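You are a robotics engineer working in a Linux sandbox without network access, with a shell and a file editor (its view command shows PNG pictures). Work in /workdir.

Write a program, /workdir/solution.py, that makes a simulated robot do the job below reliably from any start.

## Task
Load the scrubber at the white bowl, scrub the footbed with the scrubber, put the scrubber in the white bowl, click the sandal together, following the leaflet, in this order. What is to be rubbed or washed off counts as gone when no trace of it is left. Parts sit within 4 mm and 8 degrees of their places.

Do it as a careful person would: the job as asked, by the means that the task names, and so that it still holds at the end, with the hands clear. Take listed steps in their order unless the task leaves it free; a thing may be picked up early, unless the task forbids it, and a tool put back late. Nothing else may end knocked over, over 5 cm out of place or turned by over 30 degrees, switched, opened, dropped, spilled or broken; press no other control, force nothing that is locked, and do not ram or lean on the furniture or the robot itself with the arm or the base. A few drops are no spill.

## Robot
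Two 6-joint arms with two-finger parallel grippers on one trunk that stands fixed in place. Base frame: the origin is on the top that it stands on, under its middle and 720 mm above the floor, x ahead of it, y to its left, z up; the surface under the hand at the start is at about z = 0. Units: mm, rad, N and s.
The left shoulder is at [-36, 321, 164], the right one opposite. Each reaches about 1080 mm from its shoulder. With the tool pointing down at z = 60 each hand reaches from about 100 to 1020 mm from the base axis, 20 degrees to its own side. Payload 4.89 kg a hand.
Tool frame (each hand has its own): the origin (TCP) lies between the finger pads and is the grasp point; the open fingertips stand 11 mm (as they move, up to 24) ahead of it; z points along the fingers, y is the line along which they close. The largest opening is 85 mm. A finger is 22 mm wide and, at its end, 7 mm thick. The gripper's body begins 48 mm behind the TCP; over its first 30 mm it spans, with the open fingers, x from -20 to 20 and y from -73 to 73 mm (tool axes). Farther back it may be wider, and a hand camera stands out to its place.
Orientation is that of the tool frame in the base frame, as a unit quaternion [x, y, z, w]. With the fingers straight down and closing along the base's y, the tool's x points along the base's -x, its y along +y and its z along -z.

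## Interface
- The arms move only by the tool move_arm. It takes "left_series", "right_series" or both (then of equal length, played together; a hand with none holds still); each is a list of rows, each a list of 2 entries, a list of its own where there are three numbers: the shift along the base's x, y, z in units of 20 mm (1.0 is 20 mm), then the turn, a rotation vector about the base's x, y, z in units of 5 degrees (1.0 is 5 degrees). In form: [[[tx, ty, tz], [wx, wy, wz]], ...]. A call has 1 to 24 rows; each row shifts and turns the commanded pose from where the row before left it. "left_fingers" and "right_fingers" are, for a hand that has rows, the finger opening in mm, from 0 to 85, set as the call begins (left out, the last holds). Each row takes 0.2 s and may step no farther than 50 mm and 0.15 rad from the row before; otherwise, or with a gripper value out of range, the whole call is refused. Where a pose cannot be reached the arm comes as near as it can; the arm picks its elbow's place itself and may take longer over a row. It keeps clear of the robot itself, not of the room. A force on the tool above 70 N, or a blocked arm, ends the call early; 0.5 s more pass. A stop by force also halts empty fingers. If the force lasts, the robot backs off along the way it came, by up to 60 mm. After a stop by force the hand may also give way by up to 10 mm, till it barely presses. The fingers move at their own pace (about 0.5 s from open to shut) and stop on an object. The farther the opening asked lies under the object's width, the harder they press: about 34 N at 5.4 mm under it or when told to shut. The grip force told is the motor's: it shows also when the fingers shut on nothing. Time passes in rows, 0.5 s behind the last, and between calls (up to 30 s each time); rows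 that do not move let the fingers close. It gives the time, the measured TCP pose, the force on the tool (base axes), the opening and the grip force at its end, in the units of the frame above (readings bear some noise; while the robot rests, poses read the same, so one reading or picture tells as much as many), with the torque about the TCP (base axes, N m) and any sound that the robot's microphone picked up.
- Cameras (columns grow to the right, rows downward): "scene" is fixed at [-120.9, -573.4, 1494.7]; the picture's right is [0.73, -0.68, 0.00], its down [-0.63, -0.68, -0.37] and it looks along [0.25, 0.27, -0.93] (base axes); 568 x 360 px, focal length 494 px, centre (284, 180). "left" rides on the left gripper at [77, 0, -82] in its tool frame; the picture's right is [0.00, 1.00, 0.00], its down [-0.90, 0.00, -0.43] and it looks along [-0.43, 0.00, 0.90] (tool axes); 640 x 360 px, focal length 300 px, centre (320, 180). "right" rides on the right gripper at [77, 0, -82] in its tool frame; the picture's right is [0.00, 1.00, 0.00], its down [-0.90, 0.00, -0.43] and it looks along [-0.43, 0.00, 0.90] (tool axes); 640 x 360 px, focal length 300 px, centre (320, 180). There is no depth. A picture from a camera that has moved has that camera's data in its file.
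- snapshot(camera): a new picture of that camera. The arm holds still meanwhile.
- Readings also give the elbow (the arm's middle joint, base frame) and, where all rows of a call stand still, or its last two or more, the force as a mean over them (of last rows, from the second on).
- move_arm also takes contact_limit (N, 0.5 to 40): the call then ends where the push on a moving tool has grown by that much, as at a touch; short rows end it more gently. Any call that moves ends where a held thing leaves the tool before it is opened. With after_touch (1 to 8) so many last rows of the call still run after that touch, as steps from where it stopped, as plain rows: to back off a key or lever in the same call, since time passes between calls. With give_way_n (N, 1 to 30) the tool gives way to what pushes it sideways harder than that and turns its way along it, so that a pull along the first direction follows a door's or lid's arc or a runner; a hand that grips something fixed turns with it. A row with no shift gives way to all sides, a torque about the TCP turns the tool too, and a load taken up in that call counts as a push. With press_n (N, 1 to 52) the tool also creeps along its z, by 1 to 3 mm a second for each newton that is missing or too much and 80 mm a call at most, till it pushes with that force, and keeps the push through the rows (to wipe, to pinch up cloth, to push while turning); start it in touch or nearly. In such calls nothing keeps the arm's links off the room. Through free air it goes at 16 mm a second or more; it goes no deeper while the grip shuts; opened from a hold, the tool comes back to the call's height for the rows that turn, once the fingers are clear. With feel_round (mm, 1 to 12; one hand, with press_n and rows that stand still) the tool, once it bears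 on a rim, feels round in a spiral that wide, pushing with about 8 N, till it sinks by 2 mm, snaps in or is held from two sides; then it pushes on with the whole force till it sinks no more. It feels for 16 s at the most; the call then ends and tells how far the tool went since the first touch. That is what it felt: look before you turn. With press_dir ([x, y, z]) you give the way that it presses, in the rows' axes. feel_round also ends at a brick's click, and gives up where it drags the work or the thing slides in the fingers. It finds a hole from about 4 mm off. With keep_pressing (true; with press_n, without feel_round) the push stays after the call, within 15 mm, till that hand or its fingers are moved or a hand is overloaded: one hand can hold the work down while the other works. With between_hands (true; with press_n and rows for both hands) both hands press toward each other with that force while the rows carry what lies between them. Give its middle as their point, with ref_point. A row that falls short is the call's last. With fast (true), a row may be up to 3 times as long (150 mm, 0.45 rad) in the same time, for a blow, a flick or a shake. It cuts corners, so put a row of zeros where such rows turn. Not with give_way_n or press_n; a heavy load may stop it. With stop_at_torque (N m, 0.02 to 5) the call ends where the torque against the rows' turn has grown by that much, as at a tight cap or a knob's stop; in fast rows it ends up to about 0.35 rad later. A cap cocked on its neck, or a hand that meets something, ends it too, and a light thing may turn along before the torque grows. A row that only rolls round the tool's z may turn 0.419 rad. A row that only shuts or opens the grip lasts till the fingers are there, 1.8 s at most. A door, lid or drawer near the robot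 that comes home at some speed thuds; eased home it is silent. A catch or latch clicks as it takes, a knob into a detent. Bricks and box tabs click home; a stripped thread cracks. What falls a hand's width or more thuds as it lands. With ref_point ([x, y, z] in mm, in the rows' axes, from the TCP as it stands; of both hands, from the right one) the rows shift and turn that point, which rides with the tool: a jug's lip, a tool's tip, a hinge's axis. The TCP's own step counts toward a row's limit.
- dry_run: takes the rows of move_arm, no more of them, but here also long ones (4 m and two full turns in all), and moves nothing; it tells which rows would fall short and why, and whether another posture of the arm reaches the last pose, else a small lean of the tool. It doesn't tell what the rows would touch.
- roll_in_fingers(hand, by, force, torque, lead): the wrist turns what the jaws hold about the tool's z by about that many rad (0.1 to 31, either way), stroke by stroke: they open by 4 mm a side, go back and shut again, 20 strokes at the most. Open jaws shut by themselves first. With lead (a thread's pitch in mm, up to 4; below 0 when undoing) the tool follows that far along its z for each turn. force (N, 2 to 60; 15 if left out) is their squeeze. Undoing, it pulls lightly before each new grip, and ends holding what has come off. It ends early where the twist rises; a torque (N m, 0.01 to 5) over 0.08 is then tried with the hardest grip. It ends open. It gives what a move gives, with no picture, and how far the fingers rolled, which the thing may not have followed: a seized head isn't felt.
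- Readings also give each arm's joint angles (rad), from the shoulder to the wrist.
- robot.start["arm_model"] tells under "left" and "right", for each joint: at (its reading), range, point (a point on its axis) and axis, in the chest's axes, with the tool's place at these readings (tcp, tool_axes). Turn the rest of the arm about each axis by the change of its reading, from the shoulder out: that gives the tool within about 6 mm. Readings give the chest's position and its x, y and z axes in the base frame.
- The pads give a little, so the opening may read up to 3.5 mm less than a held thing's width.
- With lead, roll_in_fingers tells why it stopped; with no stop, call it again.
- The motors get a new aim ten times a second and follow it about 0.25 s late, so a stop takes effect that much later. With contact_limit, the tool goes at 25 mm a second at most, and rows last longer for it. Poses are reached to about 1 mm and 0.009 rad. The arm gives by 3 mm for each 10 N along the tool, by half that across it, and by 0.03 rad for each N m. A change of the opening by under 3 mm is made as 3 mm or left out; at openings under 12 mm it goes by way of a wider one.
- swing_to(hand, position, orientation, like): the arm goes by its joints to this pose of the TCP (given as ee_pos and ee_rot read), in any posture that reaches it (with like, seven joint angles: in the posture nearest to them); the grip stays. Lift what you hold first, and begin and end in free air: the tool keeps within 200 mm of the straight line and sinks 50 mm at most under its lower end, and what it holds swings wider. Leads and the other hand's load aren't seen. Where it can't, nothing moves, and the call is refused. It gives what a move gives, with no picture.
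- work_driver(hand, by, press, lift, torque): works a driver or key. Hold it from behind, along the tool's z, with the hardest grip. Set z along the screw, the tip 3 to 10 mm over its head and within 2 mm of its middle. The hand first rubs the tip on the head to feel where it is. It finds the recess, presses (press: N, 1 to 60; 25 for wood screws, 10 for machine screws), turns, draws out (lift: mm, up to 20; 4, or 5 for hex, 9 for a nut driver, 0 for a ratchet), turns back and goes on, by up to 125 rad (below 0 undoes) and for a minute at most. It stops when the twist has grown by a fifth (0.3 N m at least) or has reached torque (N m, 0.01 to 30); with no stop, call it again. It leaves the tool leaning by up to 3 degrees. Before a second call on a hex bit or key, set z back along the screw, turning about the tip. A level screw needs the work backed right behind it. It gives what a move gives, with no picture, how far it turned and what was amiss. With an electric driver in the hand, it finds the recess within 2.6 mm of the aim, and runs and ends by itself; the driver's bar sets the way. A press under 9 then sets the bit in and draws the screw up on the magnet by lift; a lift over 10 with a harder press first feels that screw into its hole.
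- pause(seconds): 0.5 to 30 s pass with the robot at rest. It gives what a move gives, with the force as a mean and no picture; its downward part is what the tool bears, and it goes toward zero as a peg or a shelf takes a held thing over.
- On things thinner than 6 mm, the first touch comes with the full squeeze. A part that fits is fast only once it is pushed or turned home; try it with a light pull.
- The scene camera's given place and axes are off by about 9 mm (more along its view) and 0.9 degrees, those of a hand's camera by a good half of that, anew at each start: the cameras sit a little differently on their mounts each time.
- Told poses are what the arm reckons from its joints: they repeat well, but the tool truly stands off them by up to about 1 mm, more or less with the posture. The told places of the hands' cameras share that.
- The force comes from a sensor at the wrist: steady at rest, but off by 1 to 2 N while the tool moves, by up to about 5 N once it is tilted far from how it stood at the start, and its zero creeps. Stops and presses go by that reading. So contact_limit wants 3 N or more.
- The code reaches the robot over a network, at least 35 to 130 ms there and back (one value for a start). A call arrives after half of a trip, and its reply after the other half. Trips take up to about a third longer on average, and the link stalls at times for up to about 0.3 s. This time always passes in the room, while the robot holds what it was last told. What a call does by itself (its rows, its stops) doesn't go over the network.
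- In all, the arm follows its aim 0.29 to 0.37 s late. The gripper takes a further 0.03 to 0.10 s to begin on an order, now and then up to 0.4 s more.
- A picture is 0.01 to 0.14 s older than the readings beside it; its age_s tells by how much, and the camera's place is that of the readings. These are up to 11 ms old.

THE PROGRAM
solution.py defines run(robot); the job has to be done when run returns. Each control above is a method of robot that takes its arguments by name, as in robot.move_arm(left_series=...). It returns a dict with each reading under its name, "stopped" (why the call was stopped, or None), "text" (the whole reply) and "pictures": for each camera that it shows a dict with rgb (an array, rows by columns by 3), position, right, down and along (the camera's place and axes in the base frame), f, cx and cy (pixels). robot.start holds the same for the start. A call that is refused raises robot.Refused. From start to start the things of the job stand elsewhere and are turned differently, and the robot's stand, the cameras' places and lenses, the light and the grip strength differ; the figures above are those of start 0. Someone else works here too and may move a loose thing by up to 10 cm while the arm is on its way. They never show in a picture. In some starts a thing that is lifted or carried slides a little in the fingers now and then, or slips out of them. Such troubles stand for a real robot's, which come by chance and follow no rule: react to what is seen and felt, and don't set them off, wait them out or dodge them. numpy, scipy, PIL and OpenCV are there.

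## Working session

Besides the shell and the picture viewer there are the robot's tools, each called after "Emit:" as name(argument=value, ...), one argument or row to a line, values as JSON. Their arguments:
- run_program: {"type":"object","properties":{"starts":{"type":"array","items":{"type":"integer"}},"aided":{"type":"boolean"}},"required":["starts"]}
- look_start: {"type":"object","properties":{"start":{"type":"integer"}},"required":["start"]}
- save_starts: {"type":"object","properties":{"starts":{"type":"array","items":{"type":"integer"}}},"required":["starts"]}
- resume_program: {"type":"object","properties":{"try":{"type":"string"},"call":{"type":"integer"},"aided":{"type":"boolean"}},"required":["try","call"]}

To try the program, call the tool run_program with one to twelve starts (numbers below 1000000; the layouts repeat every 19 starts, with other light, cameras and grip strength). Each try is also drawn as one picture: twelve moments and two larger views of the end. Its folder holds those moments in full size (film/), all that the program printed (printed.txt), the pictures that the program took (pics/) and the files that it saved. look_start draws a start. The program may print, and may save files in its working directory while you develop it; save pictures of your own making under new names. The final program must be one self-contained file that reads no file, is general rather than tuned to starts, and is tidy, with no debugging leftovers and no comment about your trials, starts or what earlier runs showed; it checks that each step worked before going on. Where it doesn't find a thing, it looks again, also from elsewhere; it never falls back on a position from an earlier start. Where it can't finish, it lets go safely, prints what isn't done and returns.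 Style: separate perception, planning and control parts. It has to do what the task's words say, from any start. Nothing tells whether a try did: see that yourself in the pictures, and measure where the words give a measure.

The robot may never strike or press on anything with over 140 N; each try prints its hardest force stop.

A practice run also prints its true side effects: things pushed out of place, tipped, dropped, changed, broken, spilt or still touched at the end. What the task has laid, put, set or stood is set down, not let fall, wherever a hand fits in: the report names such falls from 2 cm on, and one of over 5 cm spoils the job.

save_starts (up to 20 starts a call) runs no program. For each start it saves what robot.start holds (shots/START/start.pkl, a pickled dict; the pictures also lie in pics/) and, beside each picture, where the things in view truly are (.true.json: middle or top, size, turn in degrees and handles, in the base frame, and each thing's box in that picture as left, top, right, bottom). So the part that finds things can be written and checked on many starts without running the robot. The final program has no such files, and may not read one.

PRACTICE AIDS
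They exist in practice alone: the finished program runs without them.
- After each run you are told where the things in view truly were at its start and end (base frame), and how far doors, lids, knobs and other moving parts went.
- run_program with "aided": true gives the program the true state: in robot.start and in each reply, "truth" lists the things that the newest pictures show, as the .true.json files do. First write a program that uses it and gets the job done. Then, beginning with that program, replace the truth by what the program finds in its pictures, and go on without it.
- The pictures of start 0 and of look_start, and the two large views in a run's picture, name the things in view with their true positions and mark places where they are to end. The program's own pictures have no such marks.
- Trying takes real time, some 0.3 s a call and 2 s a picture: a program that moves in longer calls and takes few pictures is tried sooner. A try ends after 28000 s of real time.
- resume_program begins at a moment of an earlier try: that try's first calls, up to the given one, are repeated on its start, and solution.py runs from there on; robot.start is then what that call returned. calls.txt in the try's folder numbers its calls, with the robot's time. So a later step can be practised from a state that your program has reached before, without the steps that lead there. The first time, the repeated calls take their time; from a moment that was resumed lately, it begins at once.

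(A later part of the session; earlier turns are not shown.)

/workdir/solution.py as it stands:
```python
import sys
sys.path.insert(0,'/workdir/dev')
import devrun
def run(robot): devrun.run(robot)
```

Emit:
run_program(
  starts=[207,202,208,126,130],
  aided=true,
)

```text
start 207: the program ran to its end; ended at 518 s after 367 calls; force stops 0; side effects: none; picture: runs/027_start207/film.png
truly, at the start (base frame, mm): white bowl middle [305.0, 304.0, 30.0], turned -68.0 degrees; footbed middle [276.0, -346.0, 22.0], turned -89.0 degrees; bowl top [305.0, 304.0, 5.0], turned -68.0 degrees; black sandal sole middle [230.0, -41.0, 15.0], turned -83.0 degrees; blue heel pad middle [453.0, -484.0, 14.0], turned -34.0 degrees; orange arch pad middle [366.0, -439.0, 14.0], turned -89.0 degrees; green ball pad middle [444.0, -408.0, 14.0], turned -155.0 degrees; wide strap middle [398.0, -223.0, 42.0], turned -89.0 degrees; narrow strap middle [399.0, -298.0, 33.0], turned -89.0 degrees; silver buckle middle [362.0, -364.0, 13.0], turned -89.0 degrees; green screw cap middle [620.0, -610.0, 165.0], turned -90.0 degrees; white wipe middle [475.0, -91.0, 30.0], its own corners [[470.0, -13.0, 26.0], [408.0, -155.0, 2.0], [522.0, -179.0, 0.0], [494.0, -19.0, 24.0]], 58% lying open; blue screw cap middle [630.0, -720.0, 145.0], turned -90.0 degrees; yellow tape roll middle [480.0, -48.0, 15.0], turned -50.0 degrees; black left sandal middle [642.0, -18.0, 40.0], turned 45.0 degrees; yellow hand brush middle [520.0, 62.0, 12.0], turned -73.0 degrees
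truly, at the end (base frame, mm): scrubber middle [305.0, 303.0, 48.0], turned -37.0 degrees; white bowl middle [305.0, 304.0, 30.0], turned -68.0 degrees; footbed middle [231.0, -40.0, 28.0], turned -82.0 degrees; bowl top [305.0, 304.0, 5.0], turned -68.0 degrees; black sandal sole middle [230.0, -40.0, 15.0], turned -83.0 degrees; wide strap middle [230.0, -35.0, 56.0], turned -83.0 degrees; narrow strap middle [238.0, -95.0, 47.0], turned -83.0 degrees; silver buckle middle [230.0, -35.0, 90.0], turned -83.0 degrees; steel pump dish middle [630.0, 242.0, 95.0], slid to -0.0 (shut 0.0, open 6.0)
truly, parts that move: stain remover spray trigger turns from 0 (shut) to 20 (open) degrees: -0 at the start, -0 to -0 on the way, -0 at the end; steel pump dish slides from 0 (shut) to 6 (open) mm: -0 at the start, -0 to -0 on the way, -0 at the end
The job is done.

start 202: the program ran to its end; ended at 531 s after 376 calls; force stops 0; side effects: none; picture: runs/027_start202/film.png
truly, at the start (base frame, mm): scrubber middle [245.0, 77.0, 43.0], turned -83.0 degrees; white bowl middle [288.0, 230.0, 30.0], turned -149.0 degrees; footbed middle [281.0, -382.0, 22.0], turned -93.0 degrees; black sandal sole middle [236.0, -85.0, 15.0], turned 157.0 degrees; blue heel pad middle [378.0, -565.0, 6.0], turned 180.0 degrees; orange arch pad middle [438.0, -395.0, 14.0], turned 146.0 degrees; green ball pad middle [436.0, -470.0, 14.0], turned 22.0 degrees; wide strap middle [409.0, -267.0, 42.0], turned -93.0 degrees; narrow strap middle [406.0, -342.0, 33.0], turned -93.0 degrees; silver buckle middle [365.0, -405.0, 13.0], turned -93.0 degrees; white wipe middle [475.0, -141.0, 30.0], its own corners [[470.0, -63.0, 26.0], [408.0, -205.0, 2.0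], [522.0, -229.0, 0.0], [494.0, -69.0, 24.0]], 58% lying open; yellow tape roll middle [480.0, -98.0, 15.0], turned -50.0 degrees; yellow hand brush middle [520.0, 12.0, 12.0], turned -73.0 degrees; cream brush cup middle [310.0, -620.0, 48.0], turned -90.0 degrees; steel dish for used swabs middle [300.0, -750.0, 9.0], turned -2.0 degrees; stain remover spray trigger middle [620.0, -891.0, 180.0], turned to -0.0 degrees (shut 0.0, open 20.0)
truly, at the end (base frame, mm): scrubber middle [288.0, 229.0, 48.0], turned -10.0 degrees; white bowl middle [288.0, 230.0, 30.0], turned -149.0 degrees; footbed middle [238.0, -86.0, 28.0], turned 156.0 degrees; bowl top [288.0, 230.0, 5.0], turned -149.0 degrees; black sandal sole middle [237.0, -85.0, 15.0], turned 156.0 degrees; wide strap middle [241.0, -87.0, 56.0], turned -23.0 degrees; narrow strap middle [186.0, -64.0, 47.0], turned -23.0 degrees; silver buckle middle [241.0, -87.0, 90.0], turned -24.0 degrees
truly, parts that move: stain remover spray trigger turns from 0 (shut) to 20 (open) degrees: -0 at the start, -0 to -0 on the way, -0 at the end; steel pump dish slides from 0 (shut) to 6 (open) mm: -0 at the start, -0 to -0 on the way, -0 at the end
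The job is done.

start 208: the program ran to its end; ended at 569 s after 432 calls; force stops 0; side effects: none; picture: runs/027_start208/film.png
truly, at the start (base frame, mm): scrubber middle [246.0, 116.0, 43.0], turned -75.0 degrees; white bowl middle [361.0, 282.0, 30.0], turned 40.0 degrees; footbed middle [240.0, -341.0, 22.0], turned -93.0 degrees; bowl top [361.0, 282.0, 5.0], turned 40.0 degrees; black sandal sole middle [235.0, -84.0, 15.0], turned 164.0 degrees; blue heel pad middle [389.0, -458.0, 14.0], turned -93.0 degrees; orange arch pad middle [323.0, -440.0, 14.0], turned -93.0 degrees; green ball pad middle [393.0, -367.0, 14.0], turned -55.0 degrees; wide strap middle [369.0, -227.0, 42.0], turned -93.0 degrees; narrow strap middle [365.0, -302.0, 33.0], turned -93.0 degrees; silver buckle middle [324.0, -364.0, 13.0], turned -93.0 degrees; horsehair polish brush middle [300.0, -880.0, 19.0], turned -78.0 degrees; steel dish for used swabs middle [300.0, -700.0, 9.0], turned -2.0 degrees; nail brush middle [450.0, -750.0, 17.0], turned -20.0 degrees; white wipe middle [475.0, -91.0, 30.0], its own corners [[470.0, -13.0, 26.0], [408.0, -155.0, 2.0], [522.0, -179.0, 0.0], [494.0, -19.0, 24.0]], 58% lying open; stain remover spray trigger middle [620.0, -841.0, 180.0], turned to -0.0 degrees (shut 0.0, open 20.0)
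truly, at the end (base frame, mm): scrubber middle [359.0, 281.0, 48.0], turned -31.0 degrees; white bowl middle [361.0, 282.0, 30.0], turned 40.0 degrees; footbed middle [234.0, -84.0, 28.0], turned 164.0 degrees; bowl top [361.0, 282.0, 5.0], turned 40.0 degrees; black sandal sole middle [235.0, -84.0, 15.0], turned 164.0 degrees; wide strap middle [239.0, -85.0, 56.0], turned -16.0 degrees; narrow strap middle [181.0, -68.0, 47.0], turned -16.0 degrees; silver buckle middle [239.0, -85.0, 90.0], turned -16.0 degrees
truly, parts that move: stain remover spray trigger turns from 0 (shut) to 20 (open) degrees: -0 at the start, -0 to -0 on the way, -0 at the end; steel pump dish slides from 0 (shut) to 6 (open) mm: -0 at the start, -0 to -0 on the way, -0 at the end
Setback: the footbed did not go home
The job is done.

start 126: the program ran to its end; ended at 434 s after 315 calls; force stops 0; side effects: none; picture: runs/027_start126/film.png
truly, at the start (base frame, mm): scrubber middle [245.0, 77.0, 43.0], turned -83.0 degrees; white bowl middle [288.0, 230.0, 30.0], turned -149.0 degrees; footbed middle [281.0, -382.0, 22.0], turned -93.0 degrees; bowl top [288.0, 230.0, 5.0], turned -149.0 degrees; black sandal sole middle [236.0, -85.0, 15.0], turned 157.0 degrees; blue heel pad middle [378.0, -565.0, 6.0], turned 180.0 degrees; orange arch pad middle [438.0, -395.0, 14.0], turned 146.0 degrees; green ball pad middle [436.0, -470.0, 14.0], turned 22.0 degrees; wide strap middle [409.0, -267.0, 42.0], turned -93.0 degrees; narrow strap middle [406.0, -342.0, 33.0], turned -93.0 degrees; silver buckle middle [365.0, -405.0, 13.0], turned -93.0 degrees; steel dish for used swabs middle [300.0, -750.0, 9.0], turned -2.0 degrees; cream brush cup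 middle [310.0, -620.0, 48.0], turned -90.0 degrees; nail brush middle [450.0, -800.0, 17.0], turned -20.0 degrees; horsehair polish brush middle [300.0, -930.0, 19.0], turned -78.0 degrees; stain remover spray trigger middle [620.0, -891.0, 180.0], turned to -0.0 degrees (shut 0.0, open 20.0)
truly, at the end (base frame, mm): scrubber middle [245.0, 77.0, 43.0], turned -83.0 degrees; white bowl middle [288.0, 230.0, 30.0], turned -149.0 degrees; footbed middle [236.0, -85.0, 28.0], turned 157.0 degrees; bowl top [288.0, 230.0, 5.0], turned -149.0 degrees; black sandal sole middle [236.0, -84.0, 15.0], turned 157.0 degrees; wide strap middle [409.0, -267.0, 42.0], turned -93.0 degrees; narrow strap middle [333.0, -155.0, 14.0], turned 163.0 degrees; silver buckle middle [365.0, -405.0, 13.0], turned -93.0 degrees; white wipe middle [475.0, -141.0, 30.0], its own corners [[470.0, -63.0, 26.0], [408.0, -205.0, 2.0], [522.0, -229.0, 0.0], [494.0, -69.0, 24.0]], 58% lying open; yellow tape roll middle [480.0, -98.0, 15.0], turned -50.0 degrees; pale blue toothbrush middle [415.0, 41.0, 7.0], turned 95.0 degrees; sandal board middle [349.0, -384.0, 11.0], turned -93.0 degrees; black left sandal middle [642.0, -68.0, 40.0], turned 45.0 degrees; sandal leaflet middle [590.0, -440.0, 120.0], turned -90.0 degrees; steel pump dish middle [630.0, 192.0, 95.0], slid to -0.0 (shut 0.0, open 6.0); steel pump collar middle [630.0, 192.0, 48.0], turned -81.0 degrees
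truly, parts that move: stain remover spray trigger turns from 0 (shut) to 20 (open) degrees: -0 at the start, -0 to -0 on the way, -0 at the end; steel pump dish slides from 0 (shut) to 6 (open) mm: -0 at the start, -0 to -0 on the way, -0 at the end
FAULTS [('orange pad', 'end', 1), ('narrow strap', 'mid', 1), ('buckle', 'end', 1)]
Setback: the orange pad slipped out of the fingers
Setback: the narrow strap slipped out of the fingers
Setback: there is no way to take the narrow strap
Setback: there is no way to take the narrow strap
Setback: there is no way to take the narrow strap
Setback: there is no way to take the narrow strap
Setback: there is no way to take the narrow strap
in run
    try: (main or lib.run)(rec)
         ~~~~~~~~~~~~~~~~~^^^^^
  File "/workdir/dev/lib.py", line 1952, in run
    job.attempt(steps[0][1])
    ~~~~~~~~~~~^^^^^^^^^^^^^
  File "/workdir/dev/lib.py", line 1470, in attempt
    print("Setback:", setback)
    ~~~~~^^^^^^^^^^^^^^^^^^^^^
  File "/workdir/dev/devrun.py", line 36, in pr
    if rec.sb>cfg.MAXSB: builtins.print(*w); raise DevCap('dev cap')
                                             ^^^^^^^^^^^^^^^^^^^^^^^
devrun.DevCap: dev cap

start 130: the program ran to its end; ended at 205 s after 179 calls; force stops 0; side effects: scrubber was dropped, not set down; scrubber was let fall 11 cm into its place; picture: runs/027_start130/film.png
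truly, at the start (base frame, mm): scrubber middle [257.0, 164.0, 43.0], turned -70.0 degrees; footbed middle [265.0, -352.0, 22.0], turned -86.0 degrees; black sandal sole middle [304.0, -38.0, 15.0], turned -87.0 degrees; blue heel pad middle [427.0, -450.0, 14.0], turned -86.0 degrees; orange arch pad middle [357.0, -428.0, 14.0], turned -74.0 degrees; green ball pad middle [458.0, -371.0, 13.0], turned 52.0 degrees; wide strap middle [379.0, -223.0, 42.0], turned -86.0 degrees; narrow strap middle [384.0, -298.0, 33.0], turned -86.0 degrees; silver buckle middle [351.0, -366.0, 13.0], turned -86.0 degrees; yellow hand brush middle [520.0, 62.0, 12.0], turned -73.0 degrees; black left sandal middle [642.0, -18.0, 40.0], turned 45.0 degrees; white wipe middle [475.0, -91.0, 30.0], its own corners [[470.0, -13.0, 26.0], [408.0, -155.0, 2.0], [522.0, -179.0, 0.0], [494.0, -19.0, 24.0]], 58% lying open; green screw cap middle [620.0, -610.0, 165.0], turned -90.0 degrees; yellow tape roll middle [480.0, -48.0, 15.0], turned -50.0 degrees; steel pump dish middle [630.0, 242.0, 95.0], slid to -0.0 (shut 0.0, open 6.0); cream brush cup middle [310.0, -570.0, 48.0], turned -90.0 degrees
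truly, at the end (base frame, mm): scrubber middle [327.0, 280.0, 24.0], turned -64.0 degrees; white bowl middle [327.0, 277.0, 30.0], turned 89.0 degrees; footbed middle [265.0, -352.0, 22.0], turned -86.0 degrees; bowl top [327.0, 277.0, 5.0], turned 89.0 degrees; black sandal sole middle [304.0, -38.0, 15.0], turned -87.0 degrees; blue heel pad middle [427.0, -450.0, 14.0], turned -86.0 degrees; orange arch pad middle [357.0, -428.0, 14.0], turned -74.0 degrees; green ball pad middle [458.0, -371.0, 13.0], turned 52.0 degrees; wide strap middle [379.0, -223.0, 42.0], turned -86.0 degrees; narrow strap middle [384.0, -298.0, 33.0], turned -86.0 degrees; silver buckle middle [351.0, -366.0, 13.0], turned -86.0 degrees; pale blue toothbrush middle [415.0, 91.0, 7.0], turned 95.0 degrees; steel pump dish middle [630.0, 242.0, 95.0], slid to -0.0 (shut 0.0, open 6.0); steel pump collar middle [630.0, 242.0, 48.0], turned -81.0 degrees; cotton swab middle [568.0, 389.0, 27.0], turned -74.0 degrees; cotton swab middle [565.0, 396.0, 23.0], turned -99.0 degrees
truly, parts that move: steel pump dish slides from 0 (shut) to 6 (open) mm: -0 at the start, -0 to -0 on the way, -0 at the end
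FAULTS [('scrubber', 'end', 1)]
Setback: the scrubber slipped out of the fingers
Setback: there is no way to take the scrubber
Setback: there is no way to take the scrubber
Setback: there is no way to take the scrubber
Setback: there is no way to take the scrubber
Setback: there is no way to take the scrubber
Setback: there is no way to take the scrubber
in run
    try: (main or lib.run)(rec)
         ~~~~~~~~~~~~~~~~~^^^^^
  File "/workdir/dev/lib.py", line 1952, in run
    job.attempt(steps[0][1])
    ~~~~~~~~~~~^^^^^^^^^^^^^
  File "/workdir/dev/lib.py", line 1470, in attempt
    print("Setback:", setback)
    ~~~~~^^^^^^^^^^^^^^^^^^^^^
  File "/workdir/dev/devrun.py", line 36, in pr
    if rec.sb>cfg.MAXSB: builtins.print(*w); raise DevCap('dev cap')
                                             ^^^^^^^^^^^^^^^^^^^^^^^
devrun.DevCap: dev cap
```

```bash
cd /workdir; ls; cat build.sh; wc -l src/*.py; ls runs | tail -20
```

```text
build.sh
dev
pics
runs
shots
solution.py
src
start0
v
#!/bin/bash
cd /workdir; cat src/[a-z]_*.py > dev/lib.py
[ "$1" = final ] && python3 - <<'P'
import re
s=open('dev/lib.py').read()
s=s.replace('def trace(*words):\n    pass\n\n\n','')
s=re.sub(r'(?m)^ +trace\(.*\n','',s)
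assert 'trace' not in s
open('solution.py','w').write(s)
P
exit 0
  104 src/a_geometry.py
  250 src/b_models.py
  588 src/c_perception.py
  315 src/d_planning.py
  160 src/e_control.py
  541 src/f_job.py
 1958 total
023_start128
023_start130
023_start132
024_start200
024_start201
024_start202
024_start203
024_start204
024_start205
024_start206
024_start207
024_start208
024_start209
025_start204
026_start204
027_start126
027_start130
027_start202
027_start207
027_start208
```

```bash
cd /workdir; cat src/a_geometry.py src/b_models.py
```

```text
"""Scrub the footbed and click the buckle sandal together.

The file has five parts: geometry, models of the things, perception, planning and control.
Lengths are in mm and angles in degrees unless a name says otherwise; poses are 4x4 matrices.
"""
import collections
import contextlib
import copy
import dataclasses
import functools
import itertools

import cv2
import numpy as np
from scipy.interpolate import CubicSpline
from scipy.ndimage import maximum_filter
from scipy.optimize import least_squares
from scipy.spatial import ConvexHull, KDTree
from scipy.spatial.transform import Rotation

# ======================================================================================
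# Geometry
# ======================================================================================

X, Y, Z = np.eye(3)


def shift(x, y=None, z=None):
    pose = np.eye(4)
    pose[:3, 3] = x if y is None else (x, y, z)
    return pose


def turn(axis, degrees):
    pose = np.eye(4)
    pose[:3, :3] = Rotation.from_rotvec(np.radians(degrees) * np.asarray(axis, float)).as_matrix()
    return pose


def pose_of(rotation, position):
    pose = shift(position)
    pose[:3, :3] = rotation[:3, :3]
    return pose


def inverse(pose):
    return pose_of(pose[:3, :3].T, -pose[:3, :3].T @ pose[:3, 3])


def carry(pose, points):
    return np.asarray(points, float) @ pose[:3, :3].T + pose[:3, 3]


def unit(vectors):
    vectors = np.asarray(vectors, float)
    return vectors / np.maximum(np.linalg.norm(vectors, axis=-1, keepdims=True), 1e-9)


def wrap(degrees):
    return (degrees + 180) % 360 - 180


def bearing(vector):
    return np.degrees(np.arctan2(vector[1], vector[0]))


def angle_between(a, b):
    return np.degrees(np.arccos(np.clip(unit(a) @ unit(b), -1, 1)))


def rotation_between(start, end):
    """Rotation vector (degrees, base axes) that turns one pose into the other."""
    return np.degrees(Rotation.from_matrix(end[:3, :3] @ start[:3, :3].T).as_rotvec())


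def gap(a, b):
    return np.linalg.norm(a[:3, 3] - b[:3, 3]), np.linalg.norm(rotation_between(a, b))


def nudged(pose, step):
    """The pose shifted by step[:3] and turned about its own origin by step[3:], in base axes."""
    spin = Rotation.from_rotvec(np.radians(step[3:])).as_matrix()
    return pose_of(spin @ pose[:3, :3], pose[:3, 3] + step[:3])


def swing(start, end):
    """The shortest turn that takes one direction to the other."""
    return turn(unit(np.cross(start, end)), angle_between(start, end))


def raised(pose, height):
    return shift(0, 0, height) @ pose


def at_height(pose, height):
    return raised(pose, height - pose[2, 3])


DOWN = turn(Y, 180)


def hand_pose(position, yaw=0.0, lean=0.0):
    """Fingers down, turned by yaw; a positive lean tips the camera's side of the hand upward."""
    return shift(position) @ turn(Z, yaw) @ turn(Y, lean) @ DOWN


# ======================================================================================
# Models of the things and of the hand
# ======================================================================================
# A model is a union of convex pieces, each given by its corner points. A thing's origin is
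# the middle of its underside; on the sandal, x points to the toe.

TABLE_TOP, BOARD_TOP = 0.0, 8.0


def box(xs, ys, zs):
    return np.array(list(itertools.product(xs, ys, zs)), float)


def rounded(half_x, half_y, radius, steps=5):
    """Outline of a rectangle with round corners."""
    points = []
    for quarter, (sx, sy) in enumerate(((1, 1), (-1, 1), (-1, -1), (1, -1))):
        angles = np.radians(90 * quarter + np.linspace(0, 90, steps))
        points.append(np.c_[sx * (half_x - radius) + radius * np.cos(angles),
                            sy * (half_y - radius) + radius * np.sin(angles)])
    return np.vstack(points)


def circle(radius, x=0.0, y=0.0, steps=24):
    angles = np.arange(steps) * 2 * np.pi / steps
    return np.c_[x + radius * np.cos(angles), y + radius * np.sin(angles)]


def stack(*levels):
    """The piece that joins flat outlines, each given with its height."""
    return np.vstack([np.c_[outline, np.full(len(outline), z)] for outline, z in levels])


def prism(outline, bottom, top):
    return stack((outline, bottom), (outline, top))


def slab(knots, profile, cuts):
    """A smooth outline, drawn in by (height, inset) steps and cut at some x into pieces."""
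    knots = np.vstack([knots, knots[:1]])
    along = np.r_[0, np.cumsum(np.linalg.norm(np.diff(knots, axis=0), axis=1))]
    curve = CubicSpline(along, knots, bc_type="periodic")
    at = np.linspace(0, along[-1], 140, endpoint=False)
    outline, inward = curve(at), unit(curve(at, 1)) @ [[0, 1], [-1, 0]]
    spans = [(outline[:, 0] > a - 2.5) & (outline[:, 0] < b + 2.5) for a, b in zip(cuts, cuts[1:])]
    return [stack(*[((outline + inset * inward)[span], z) for z, inset in profile]) for span in spans]


def arch(knots, width, foot, block):
    """A strap: a band through (y, z, thickness) knots, with two feet and a block on top."""
    band = CubicSpline(np.arange(len(knots)), knots)
    sections = []
    for at in np.linspace(0, len(knots) - 1, 9):
        y, z, thickness = band(at)
        slope = unit(band(at, 1)[:2])
        rim = box((-width / 2, width / 2), (-thickness / 2, thickness / 2), (0,))
        sections.append(np.c_[rim[:, 0], y + slope[1] * rim[:, 1], z - slope[0] * rim[:, 1]])
    half = [np.vstack(pair) for pair in zip(sections, sections[1:])]
    half.append(box((-width / 2, width / 2), foot[:2], (0, foot[2])))
    top = box((-width / 2, width / 2), (-block[0], block[0]), block[1:])
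    return half + [piece * (1, -1, 1) for piece in half] + [top]


class Shape:
    """Pieces that show in a picture by one look; a flat mark is seen only from its front."""

    def __init__(self, look, pieces, weight=1.0, front=None):
        self.look, self.pieces, self.weight, self.front = look, pieces, weight, front
        self.corners = np.vstack(pieces)
        self.splits = np.cumsum([len(piece) for piece in pieces])[:-1]


class Thing:
    """A body with marks, the turns that leave it alike, and the ways in which it can rest."""

    def __init__(self, name, body, marks=(), alike=(), rests=(), round_=False):
        self.name, self.body, self.marks, self.round = name, body, list(marks), round_
        corners = np.vstack([shape.corners for shape in (body, *marks)])
        self.middle = (corners.min(axis=0) + corners.max(axis=0)) / 2
        self.radius = np.linalg.norm(corners - self.middle, axis=1).max()
        about = shift(self.middle)
        self.alike = [np.eye(4)] + [about @ spin @ inverse(about) for spin in alike]
        self.rests = []
        for spin in (np.eye(4), *rests):
            rest = spin @ inverse(about)
            self.rests.append(raised(rest, -carry(rest, corners)[:, 2].min()))
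        self.skin = skin_of([piece for shape in (body, *marks) for piece in shape.pieces
                             if shape.front is None])


def skin_of(pieces, spacing=3.0):
    """Points spread over the faces of the pieces."""
    points = []
    for piece in pieces:
        for a, b, c in piece[ConvexHull(piece, qhull_options="QJ").simplices]:
            count = int(max(np.linalg.norm([b - a, c - a, c - b], axis=1)) / spacing) + 1
            u, v = np.mgrid[0:count + 1, 0:count + 1].reshape(2, -1, 1) / count
            points.append((a + u * (b - a) + v * (c - a))[(u + v)[:, 0] < 1.001])
    points = np.vstack(points)
    return points[np.unique(np.round(points / spacing), axis=0, return_index=True)[1]]


def hollowed(points, rim, inset, floor):
    """The points, with those that lie farther than the inset within the rim brought down to the floor."""
    depths = np.array([cv2.pointPolygonTest(np.float32(rim), (x, y), True) for x, y, _ in points])
    return np.c_[points[:, :2], np.where(depths > inset, np.minimum(points[:, 2], floor), points[:, 2])]


HALF_TURN, FLIP, ON_SIDE, ON_END = turn(Z, 180), turn(X, 180), turn(Y, 90), turn(X, 90)
PAD_HEIGHT = 12.0


def make_pad(look, half_x, half_y, radius, holes):
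    is_round = radius == half_x
    rim = circle(radius, steps=32) if is_round else rounded(half_x, half_y, radius)
    body = Shape(look, [prism(rim, 0, PAD_HEIGHT)])
    marks = [Shape("hole", [stack((circle(3.65, *hole), z)) for hole in holes], front=front)
             for z, front in ((PAD_HEIGHT, Z), (0, -Z))]
    return Thing(look + " pad", body, marks, (HALF_TURN, FLIP, FLIP @ HALF_TURN),
                 (ON_SIDE, ON_END), is_round)


def make_strap(name, width, knots, foot, block, marks=()):
    thing = Thing(name, Shape("dark", arch(np.array(knots), width, foot, block)), marks,
                  (HALF_TURN,), (ON_SIDE, turn(Y, 40), FLIP))
    thing.width, thing.top, thing.foot_y = width, block[2], (foot[0] + foot[1]) / 2
    return thing


GREEN_PAD = make_pad("green", 16.9, 26.85, 7.1, [(0, -14), (0, 14)])
ORANGE_PAD = make_pad("orange", 18.9, 14.95, 7.1, [(-9, 0), (9, 0)])
BLUE_PAD = make_pad("blue", 18.8, 18.8, 18.8, [(0, 0)])

NARROW_KNOTS = [(49.4, 10, 10.5), (48.7, 19, 6.9), (42.9, 31.4, 5.1), (32.2, 40.1, 5.4), (14, 44.7, 5.3)]
WIDE_KNOTS = [(42.4, 10.1, 10.8), (41.7, 25, 6.3), (37.3, 38.6, 5.1), (29.2, 49.4, 5.2), (14, 56.9, 5.4)]
STUD = Shape("pale", [box((-3.9, 3.9), (-3.9, 3.9), (68,))], 3.0, Z)
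NARROW_STRAP = make_strap("narrow strap", 27.7, NARROW_KNOTS, (44.1, 53.8, 10), (15.1, 42, 48.7))
WIDE_STRAP = make_strap("wide strap", 41.6, WIDE_KNOTS, (37.4, 47.3, 10.5), (15.3, 54.1, 61.9), [STUD])
PADS, STRAPS = (GREEN_PAD, ORANGE_PAD, BLUE_PAD), (NARROW_STRAP, WIDE_STRAP)

BUCKLE = Thing(
    "buckle", Shape("pale", [box((-16, 16), (-15, 15), (0, 10))], 0.0),
    [Shape("pale", [box((-15.1, 15.1), (-14.2, 14.2), (10,))], 0.5, Z),
     Shape("pale", [box((-15.1, 15.1), (-14.2, 14.2), (0,))], 0.5, -Z),
     Shape("hole", [box((-11.5, 11.5), (y - 3.85, y + 3.85), (10,)) for y in (-6.2, 6.2)], 2.0, Z)],
    (HALF_TURN,), (FLIP, ON_SIDE, ON_END))

FOOTBED_KNOTS = [(-117.5, 0.5), (-108.2, -21.7), (-84.9, -32.3), (-64.1, -29.8), (-34, -25.9), (1.1, -30.3),
                 (28.6, -37.4), (58.4, -41.7), (90.9, -33.8), (111.2, -15), (117.2, 6.5), (110.1, 25.9),
                 (90.8, 37.6), (58.5, 41.8), (28.7, 38.1), (1.1, 30.8), (-34, 25.9), (-64.1, 29.7),
                 (-87.8, 31.9), (-108.7, 21.2)]
FOOTBED = Thing("footbed", Shape("pale", slab(FOOTBED_KNOTS, ((0, 2.5), (2.5, 0), (9, 0), (11.5, 2.2)),
                                              (-120, -72, -55, -40, -25, -10, 8, 28, 120))))
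FOOTBED_TOP = 11.0

SOLE_KNOTS = [(-128, 0), (-119, -25.5), (-99, -40), (-75, -44.5), (-35, -47.5), (15, -53.5), (57.5, -57.5),
              (94, -48), (120, -24.5), (129, 7.5), (118, 37.5), (94, 52), (57.5, 56.5), (15, 53), (-35, 47.3),
              (-75, 44.5), (-99, 40), (-119, 26.5)]
SOLE_FLOOR, SOLE_LEDGE, SOLE_TOP = 10.0, 22.0, 30.0


def pegs(look, *places):
    return Shape(look, [stack((circle(2.8, *at), SOLE_FLOOR), (circle(2.8, *at), 18.5), (circle(2.3, *at), 20))
                        for at in places])


def tabs(x, y, half_length, half_width=1.95):
    return Shape("pale", [box((x - half_length, x + half_length), (side * y - half_width, side * y + half_width),
                              (SOLE_TOP,)) for side in (-1, 1)], front=Z)


GREEN_PEGS, ORANGE_PEGS = pegs("green", (54, -14), (54, 14)), pegs("orange", (-23, 0), (-5, 0))
BLUE_PEGS, NARROW_TABS, WIDE_TABS = pegs("blue", (-76, 0)), tabs(56, 49.0, 9.4), tabs(-4, 42.5, 16.4)
SOLE = Thing(
    "sole",
    Shape("dark", slab(SOLE_KNOTS, ((0, 2), (4, 0), (SOLE_LEDGE, 0)), (-130, -70, -35, 5, 130))
          + slab(SOLE_KNOTS, ((SOLE_LEDGE, 0), (SOLE_TOP, 1)), (-130, -75, 90, 130))[::2], 0.1),
    [GREEN_PEGS, ORANGE_PEGS, BLUE_PEGS, NARROW_TABS, WIDE_TABS])
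# As an obstacle the sole is hollow, and its pegs count as lower than they are: fingertips may rest on them.
SOLE.skin = np.vstack([hollowed(SOLE.skin, FOOTBED_KNOTS, 7.0, SOLE_FLOOR),
                       skin_of(GREEN_PEGS.pieces + ORANGE_PEGS.pieces + BLUE_PEGS.pieces) - 4 * Z])

SCRUBBER = Thing(
    "scrubber", Shape("red", [stack((circle(10), 51), (circle(12.3), 54), (circle(12.3), 82), (circle(10), 85))]),
    [Shape("yellow", [prism(circle(16.6), 15, 25), prism(circle(8.5), 25, 53)]),
     Shape("dark", [prism(circle(14), 0, 15)], 0.0)], rests=(turn(Y, 95), turn(Y, 50)), round_=True)

BOWL_FLOOR, BOWL_TOP, BOWL_RADIUS = 5.0, 60.5, 55.0
BOWL = Thing(
    "white bowl", Shape("white", [stack((circle(47, steps=40), 0), (circle(BOWL_RADIUS, steps=40), BOWL_TOP))], 0.0),
    [Shape("white", [stack((circle(53.4, steps=48), BOWL_TOP))], front=Z)], round_=True)
BOWL.skin = BOWL.skin[(BOWL.skin[:, 2] < BOWL_TOP - 0.1) | (np.hypot(*BOWL.skin[:, :2].T) > BOWL_RADIUS - 4)]

CUP = Thing("cup", Shape("cream", [stack((circle(33, steps=32), 0), (circle(38, steps=32), 95))]), round_=True)

# The board; its place is given in the frame of the footbed, which lies on its rails between its pins.
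BOARD_IN_FOOTBED = shift(-1, 68, 0)
BOARD_HALF = np.array([145.0, 120.0])
BOARD_PINS = [prism(circle(3, x, y, 8), BOARD_TOP, 21)
              for x, y in ((-75, -31), (-75, -104), (70, -22), (70, -113), (123, -60), (-120, -66))]
BOARD_RAILS = [box((x - 5, x + 5), (-90, -45), (BOARD_TOP, 15)) for x in (-84, -12, 35, 90)]
BOARD_PLATE = box(*np.outer(BOARD_HALF, (-1, 1)), (0, BOARD_TOP))
BOARD = Thing("board", Shape("wood", [BOARD_PLATE, *BOARD_PINS, *BOARD_RAILS]))

# Each part's seat in the frame of the sole, and the mark that it then covers.
SEATS = {
    GREEN_PAD: (shift(54, 0, SOLE_FLOOR), GREEN_PEGS),
    ORANGE_PAD: (shift(-14, 0, SOLE_FLOOR), ORANGE_PEGS),
    BLUE_PAD: (shift(-76, 0, SOLE_FLOOR), BLUE_PEGS),
    FOOTBED: (shift(0, 0, SOLE_LEDGE), None),
    NARROW_STRAP: (shift(56, 0, SOLE_LEDGE), NARROW_TABS),
    WIDE_STRAP: (shift(-4, 0, SOLE_LEDGE), WIDE_TABS),
    BUCKLE: (shift(-4, 0, SOLE_LEDGE + WIDE_STRAP.top), STUD),
}
SEATED_FOOTBED = Shape("pale", [carry(SEATS[FOOTBED][0], piece) for piece in FOOTBED.body.pieces], 0.1)
SEATED_STUD = Shape("pale", [carry(SEATS[WIDE_STRAP][0], STUD.corners)], 3.0, Z)

MOUNT = shift(77, 0, -82) @ turn(Y, -25.45) @ turn(Z, 90)
FULL_OPENING = 85.0


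def fingertip(opening):
    """How far the fingertips stand ahead of the grasp point."""
    return np.interp(opening, (0, 25, 40, 60, 72, 85), (24.1, 23.8, 22.4, 19.0, 15.8, 11.0))


def hand_boxes(opening):
    """The hand as (low corner, high corner) boxes in the tool frame; the first two are the pads."""
    inner, tip = opening / 2, fingertip(opening)
    finger = [((-11, inner, tip - 38), (11, inner + 7, tip)),
              ((-9, inner + 7, tip - 40), (9, inner + 13.5, tip - 7)),
              ((-14, inner, tip - 46), (14, inner + 22, tip - 36)),
              ((-20, inner - 8, tip - 62), (20, inner + 36, tip - 44))]
    boxes = []
    for low, high in finger:
        boxes += [(low, high), ((low[0], -high[1], low[2]), (high[0], -low[1], high[2]))]
    reach = min(76.0, inner + 62)
    boxes += [((-20, -reach, -100), (20, reach, tip - 62)), ((-18, -30, -100), (18, 30, -49)),
              ((-40, -40, -290), (40, 40, -98)), ((-56, -19, -124), (-30, 19, -83)),
              ((38, -22, -128), (99, 22, -82))]
    return np.array(boxes, float)


def finger_pads(opening):
    """The two pads as the hand's own camera sees them."""
    face = np.vstack([rounded(11, 11, 4.0)[:10] + (0, -0.4), [(-11, -26.5), (11, -26.5)]])
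    pad = prism(face, opening / 2, opening / 2 + 6.6)[:, (0, 2, 1)]
    return Shape("shade", [pad, pad * (1, -1, 1)])
```

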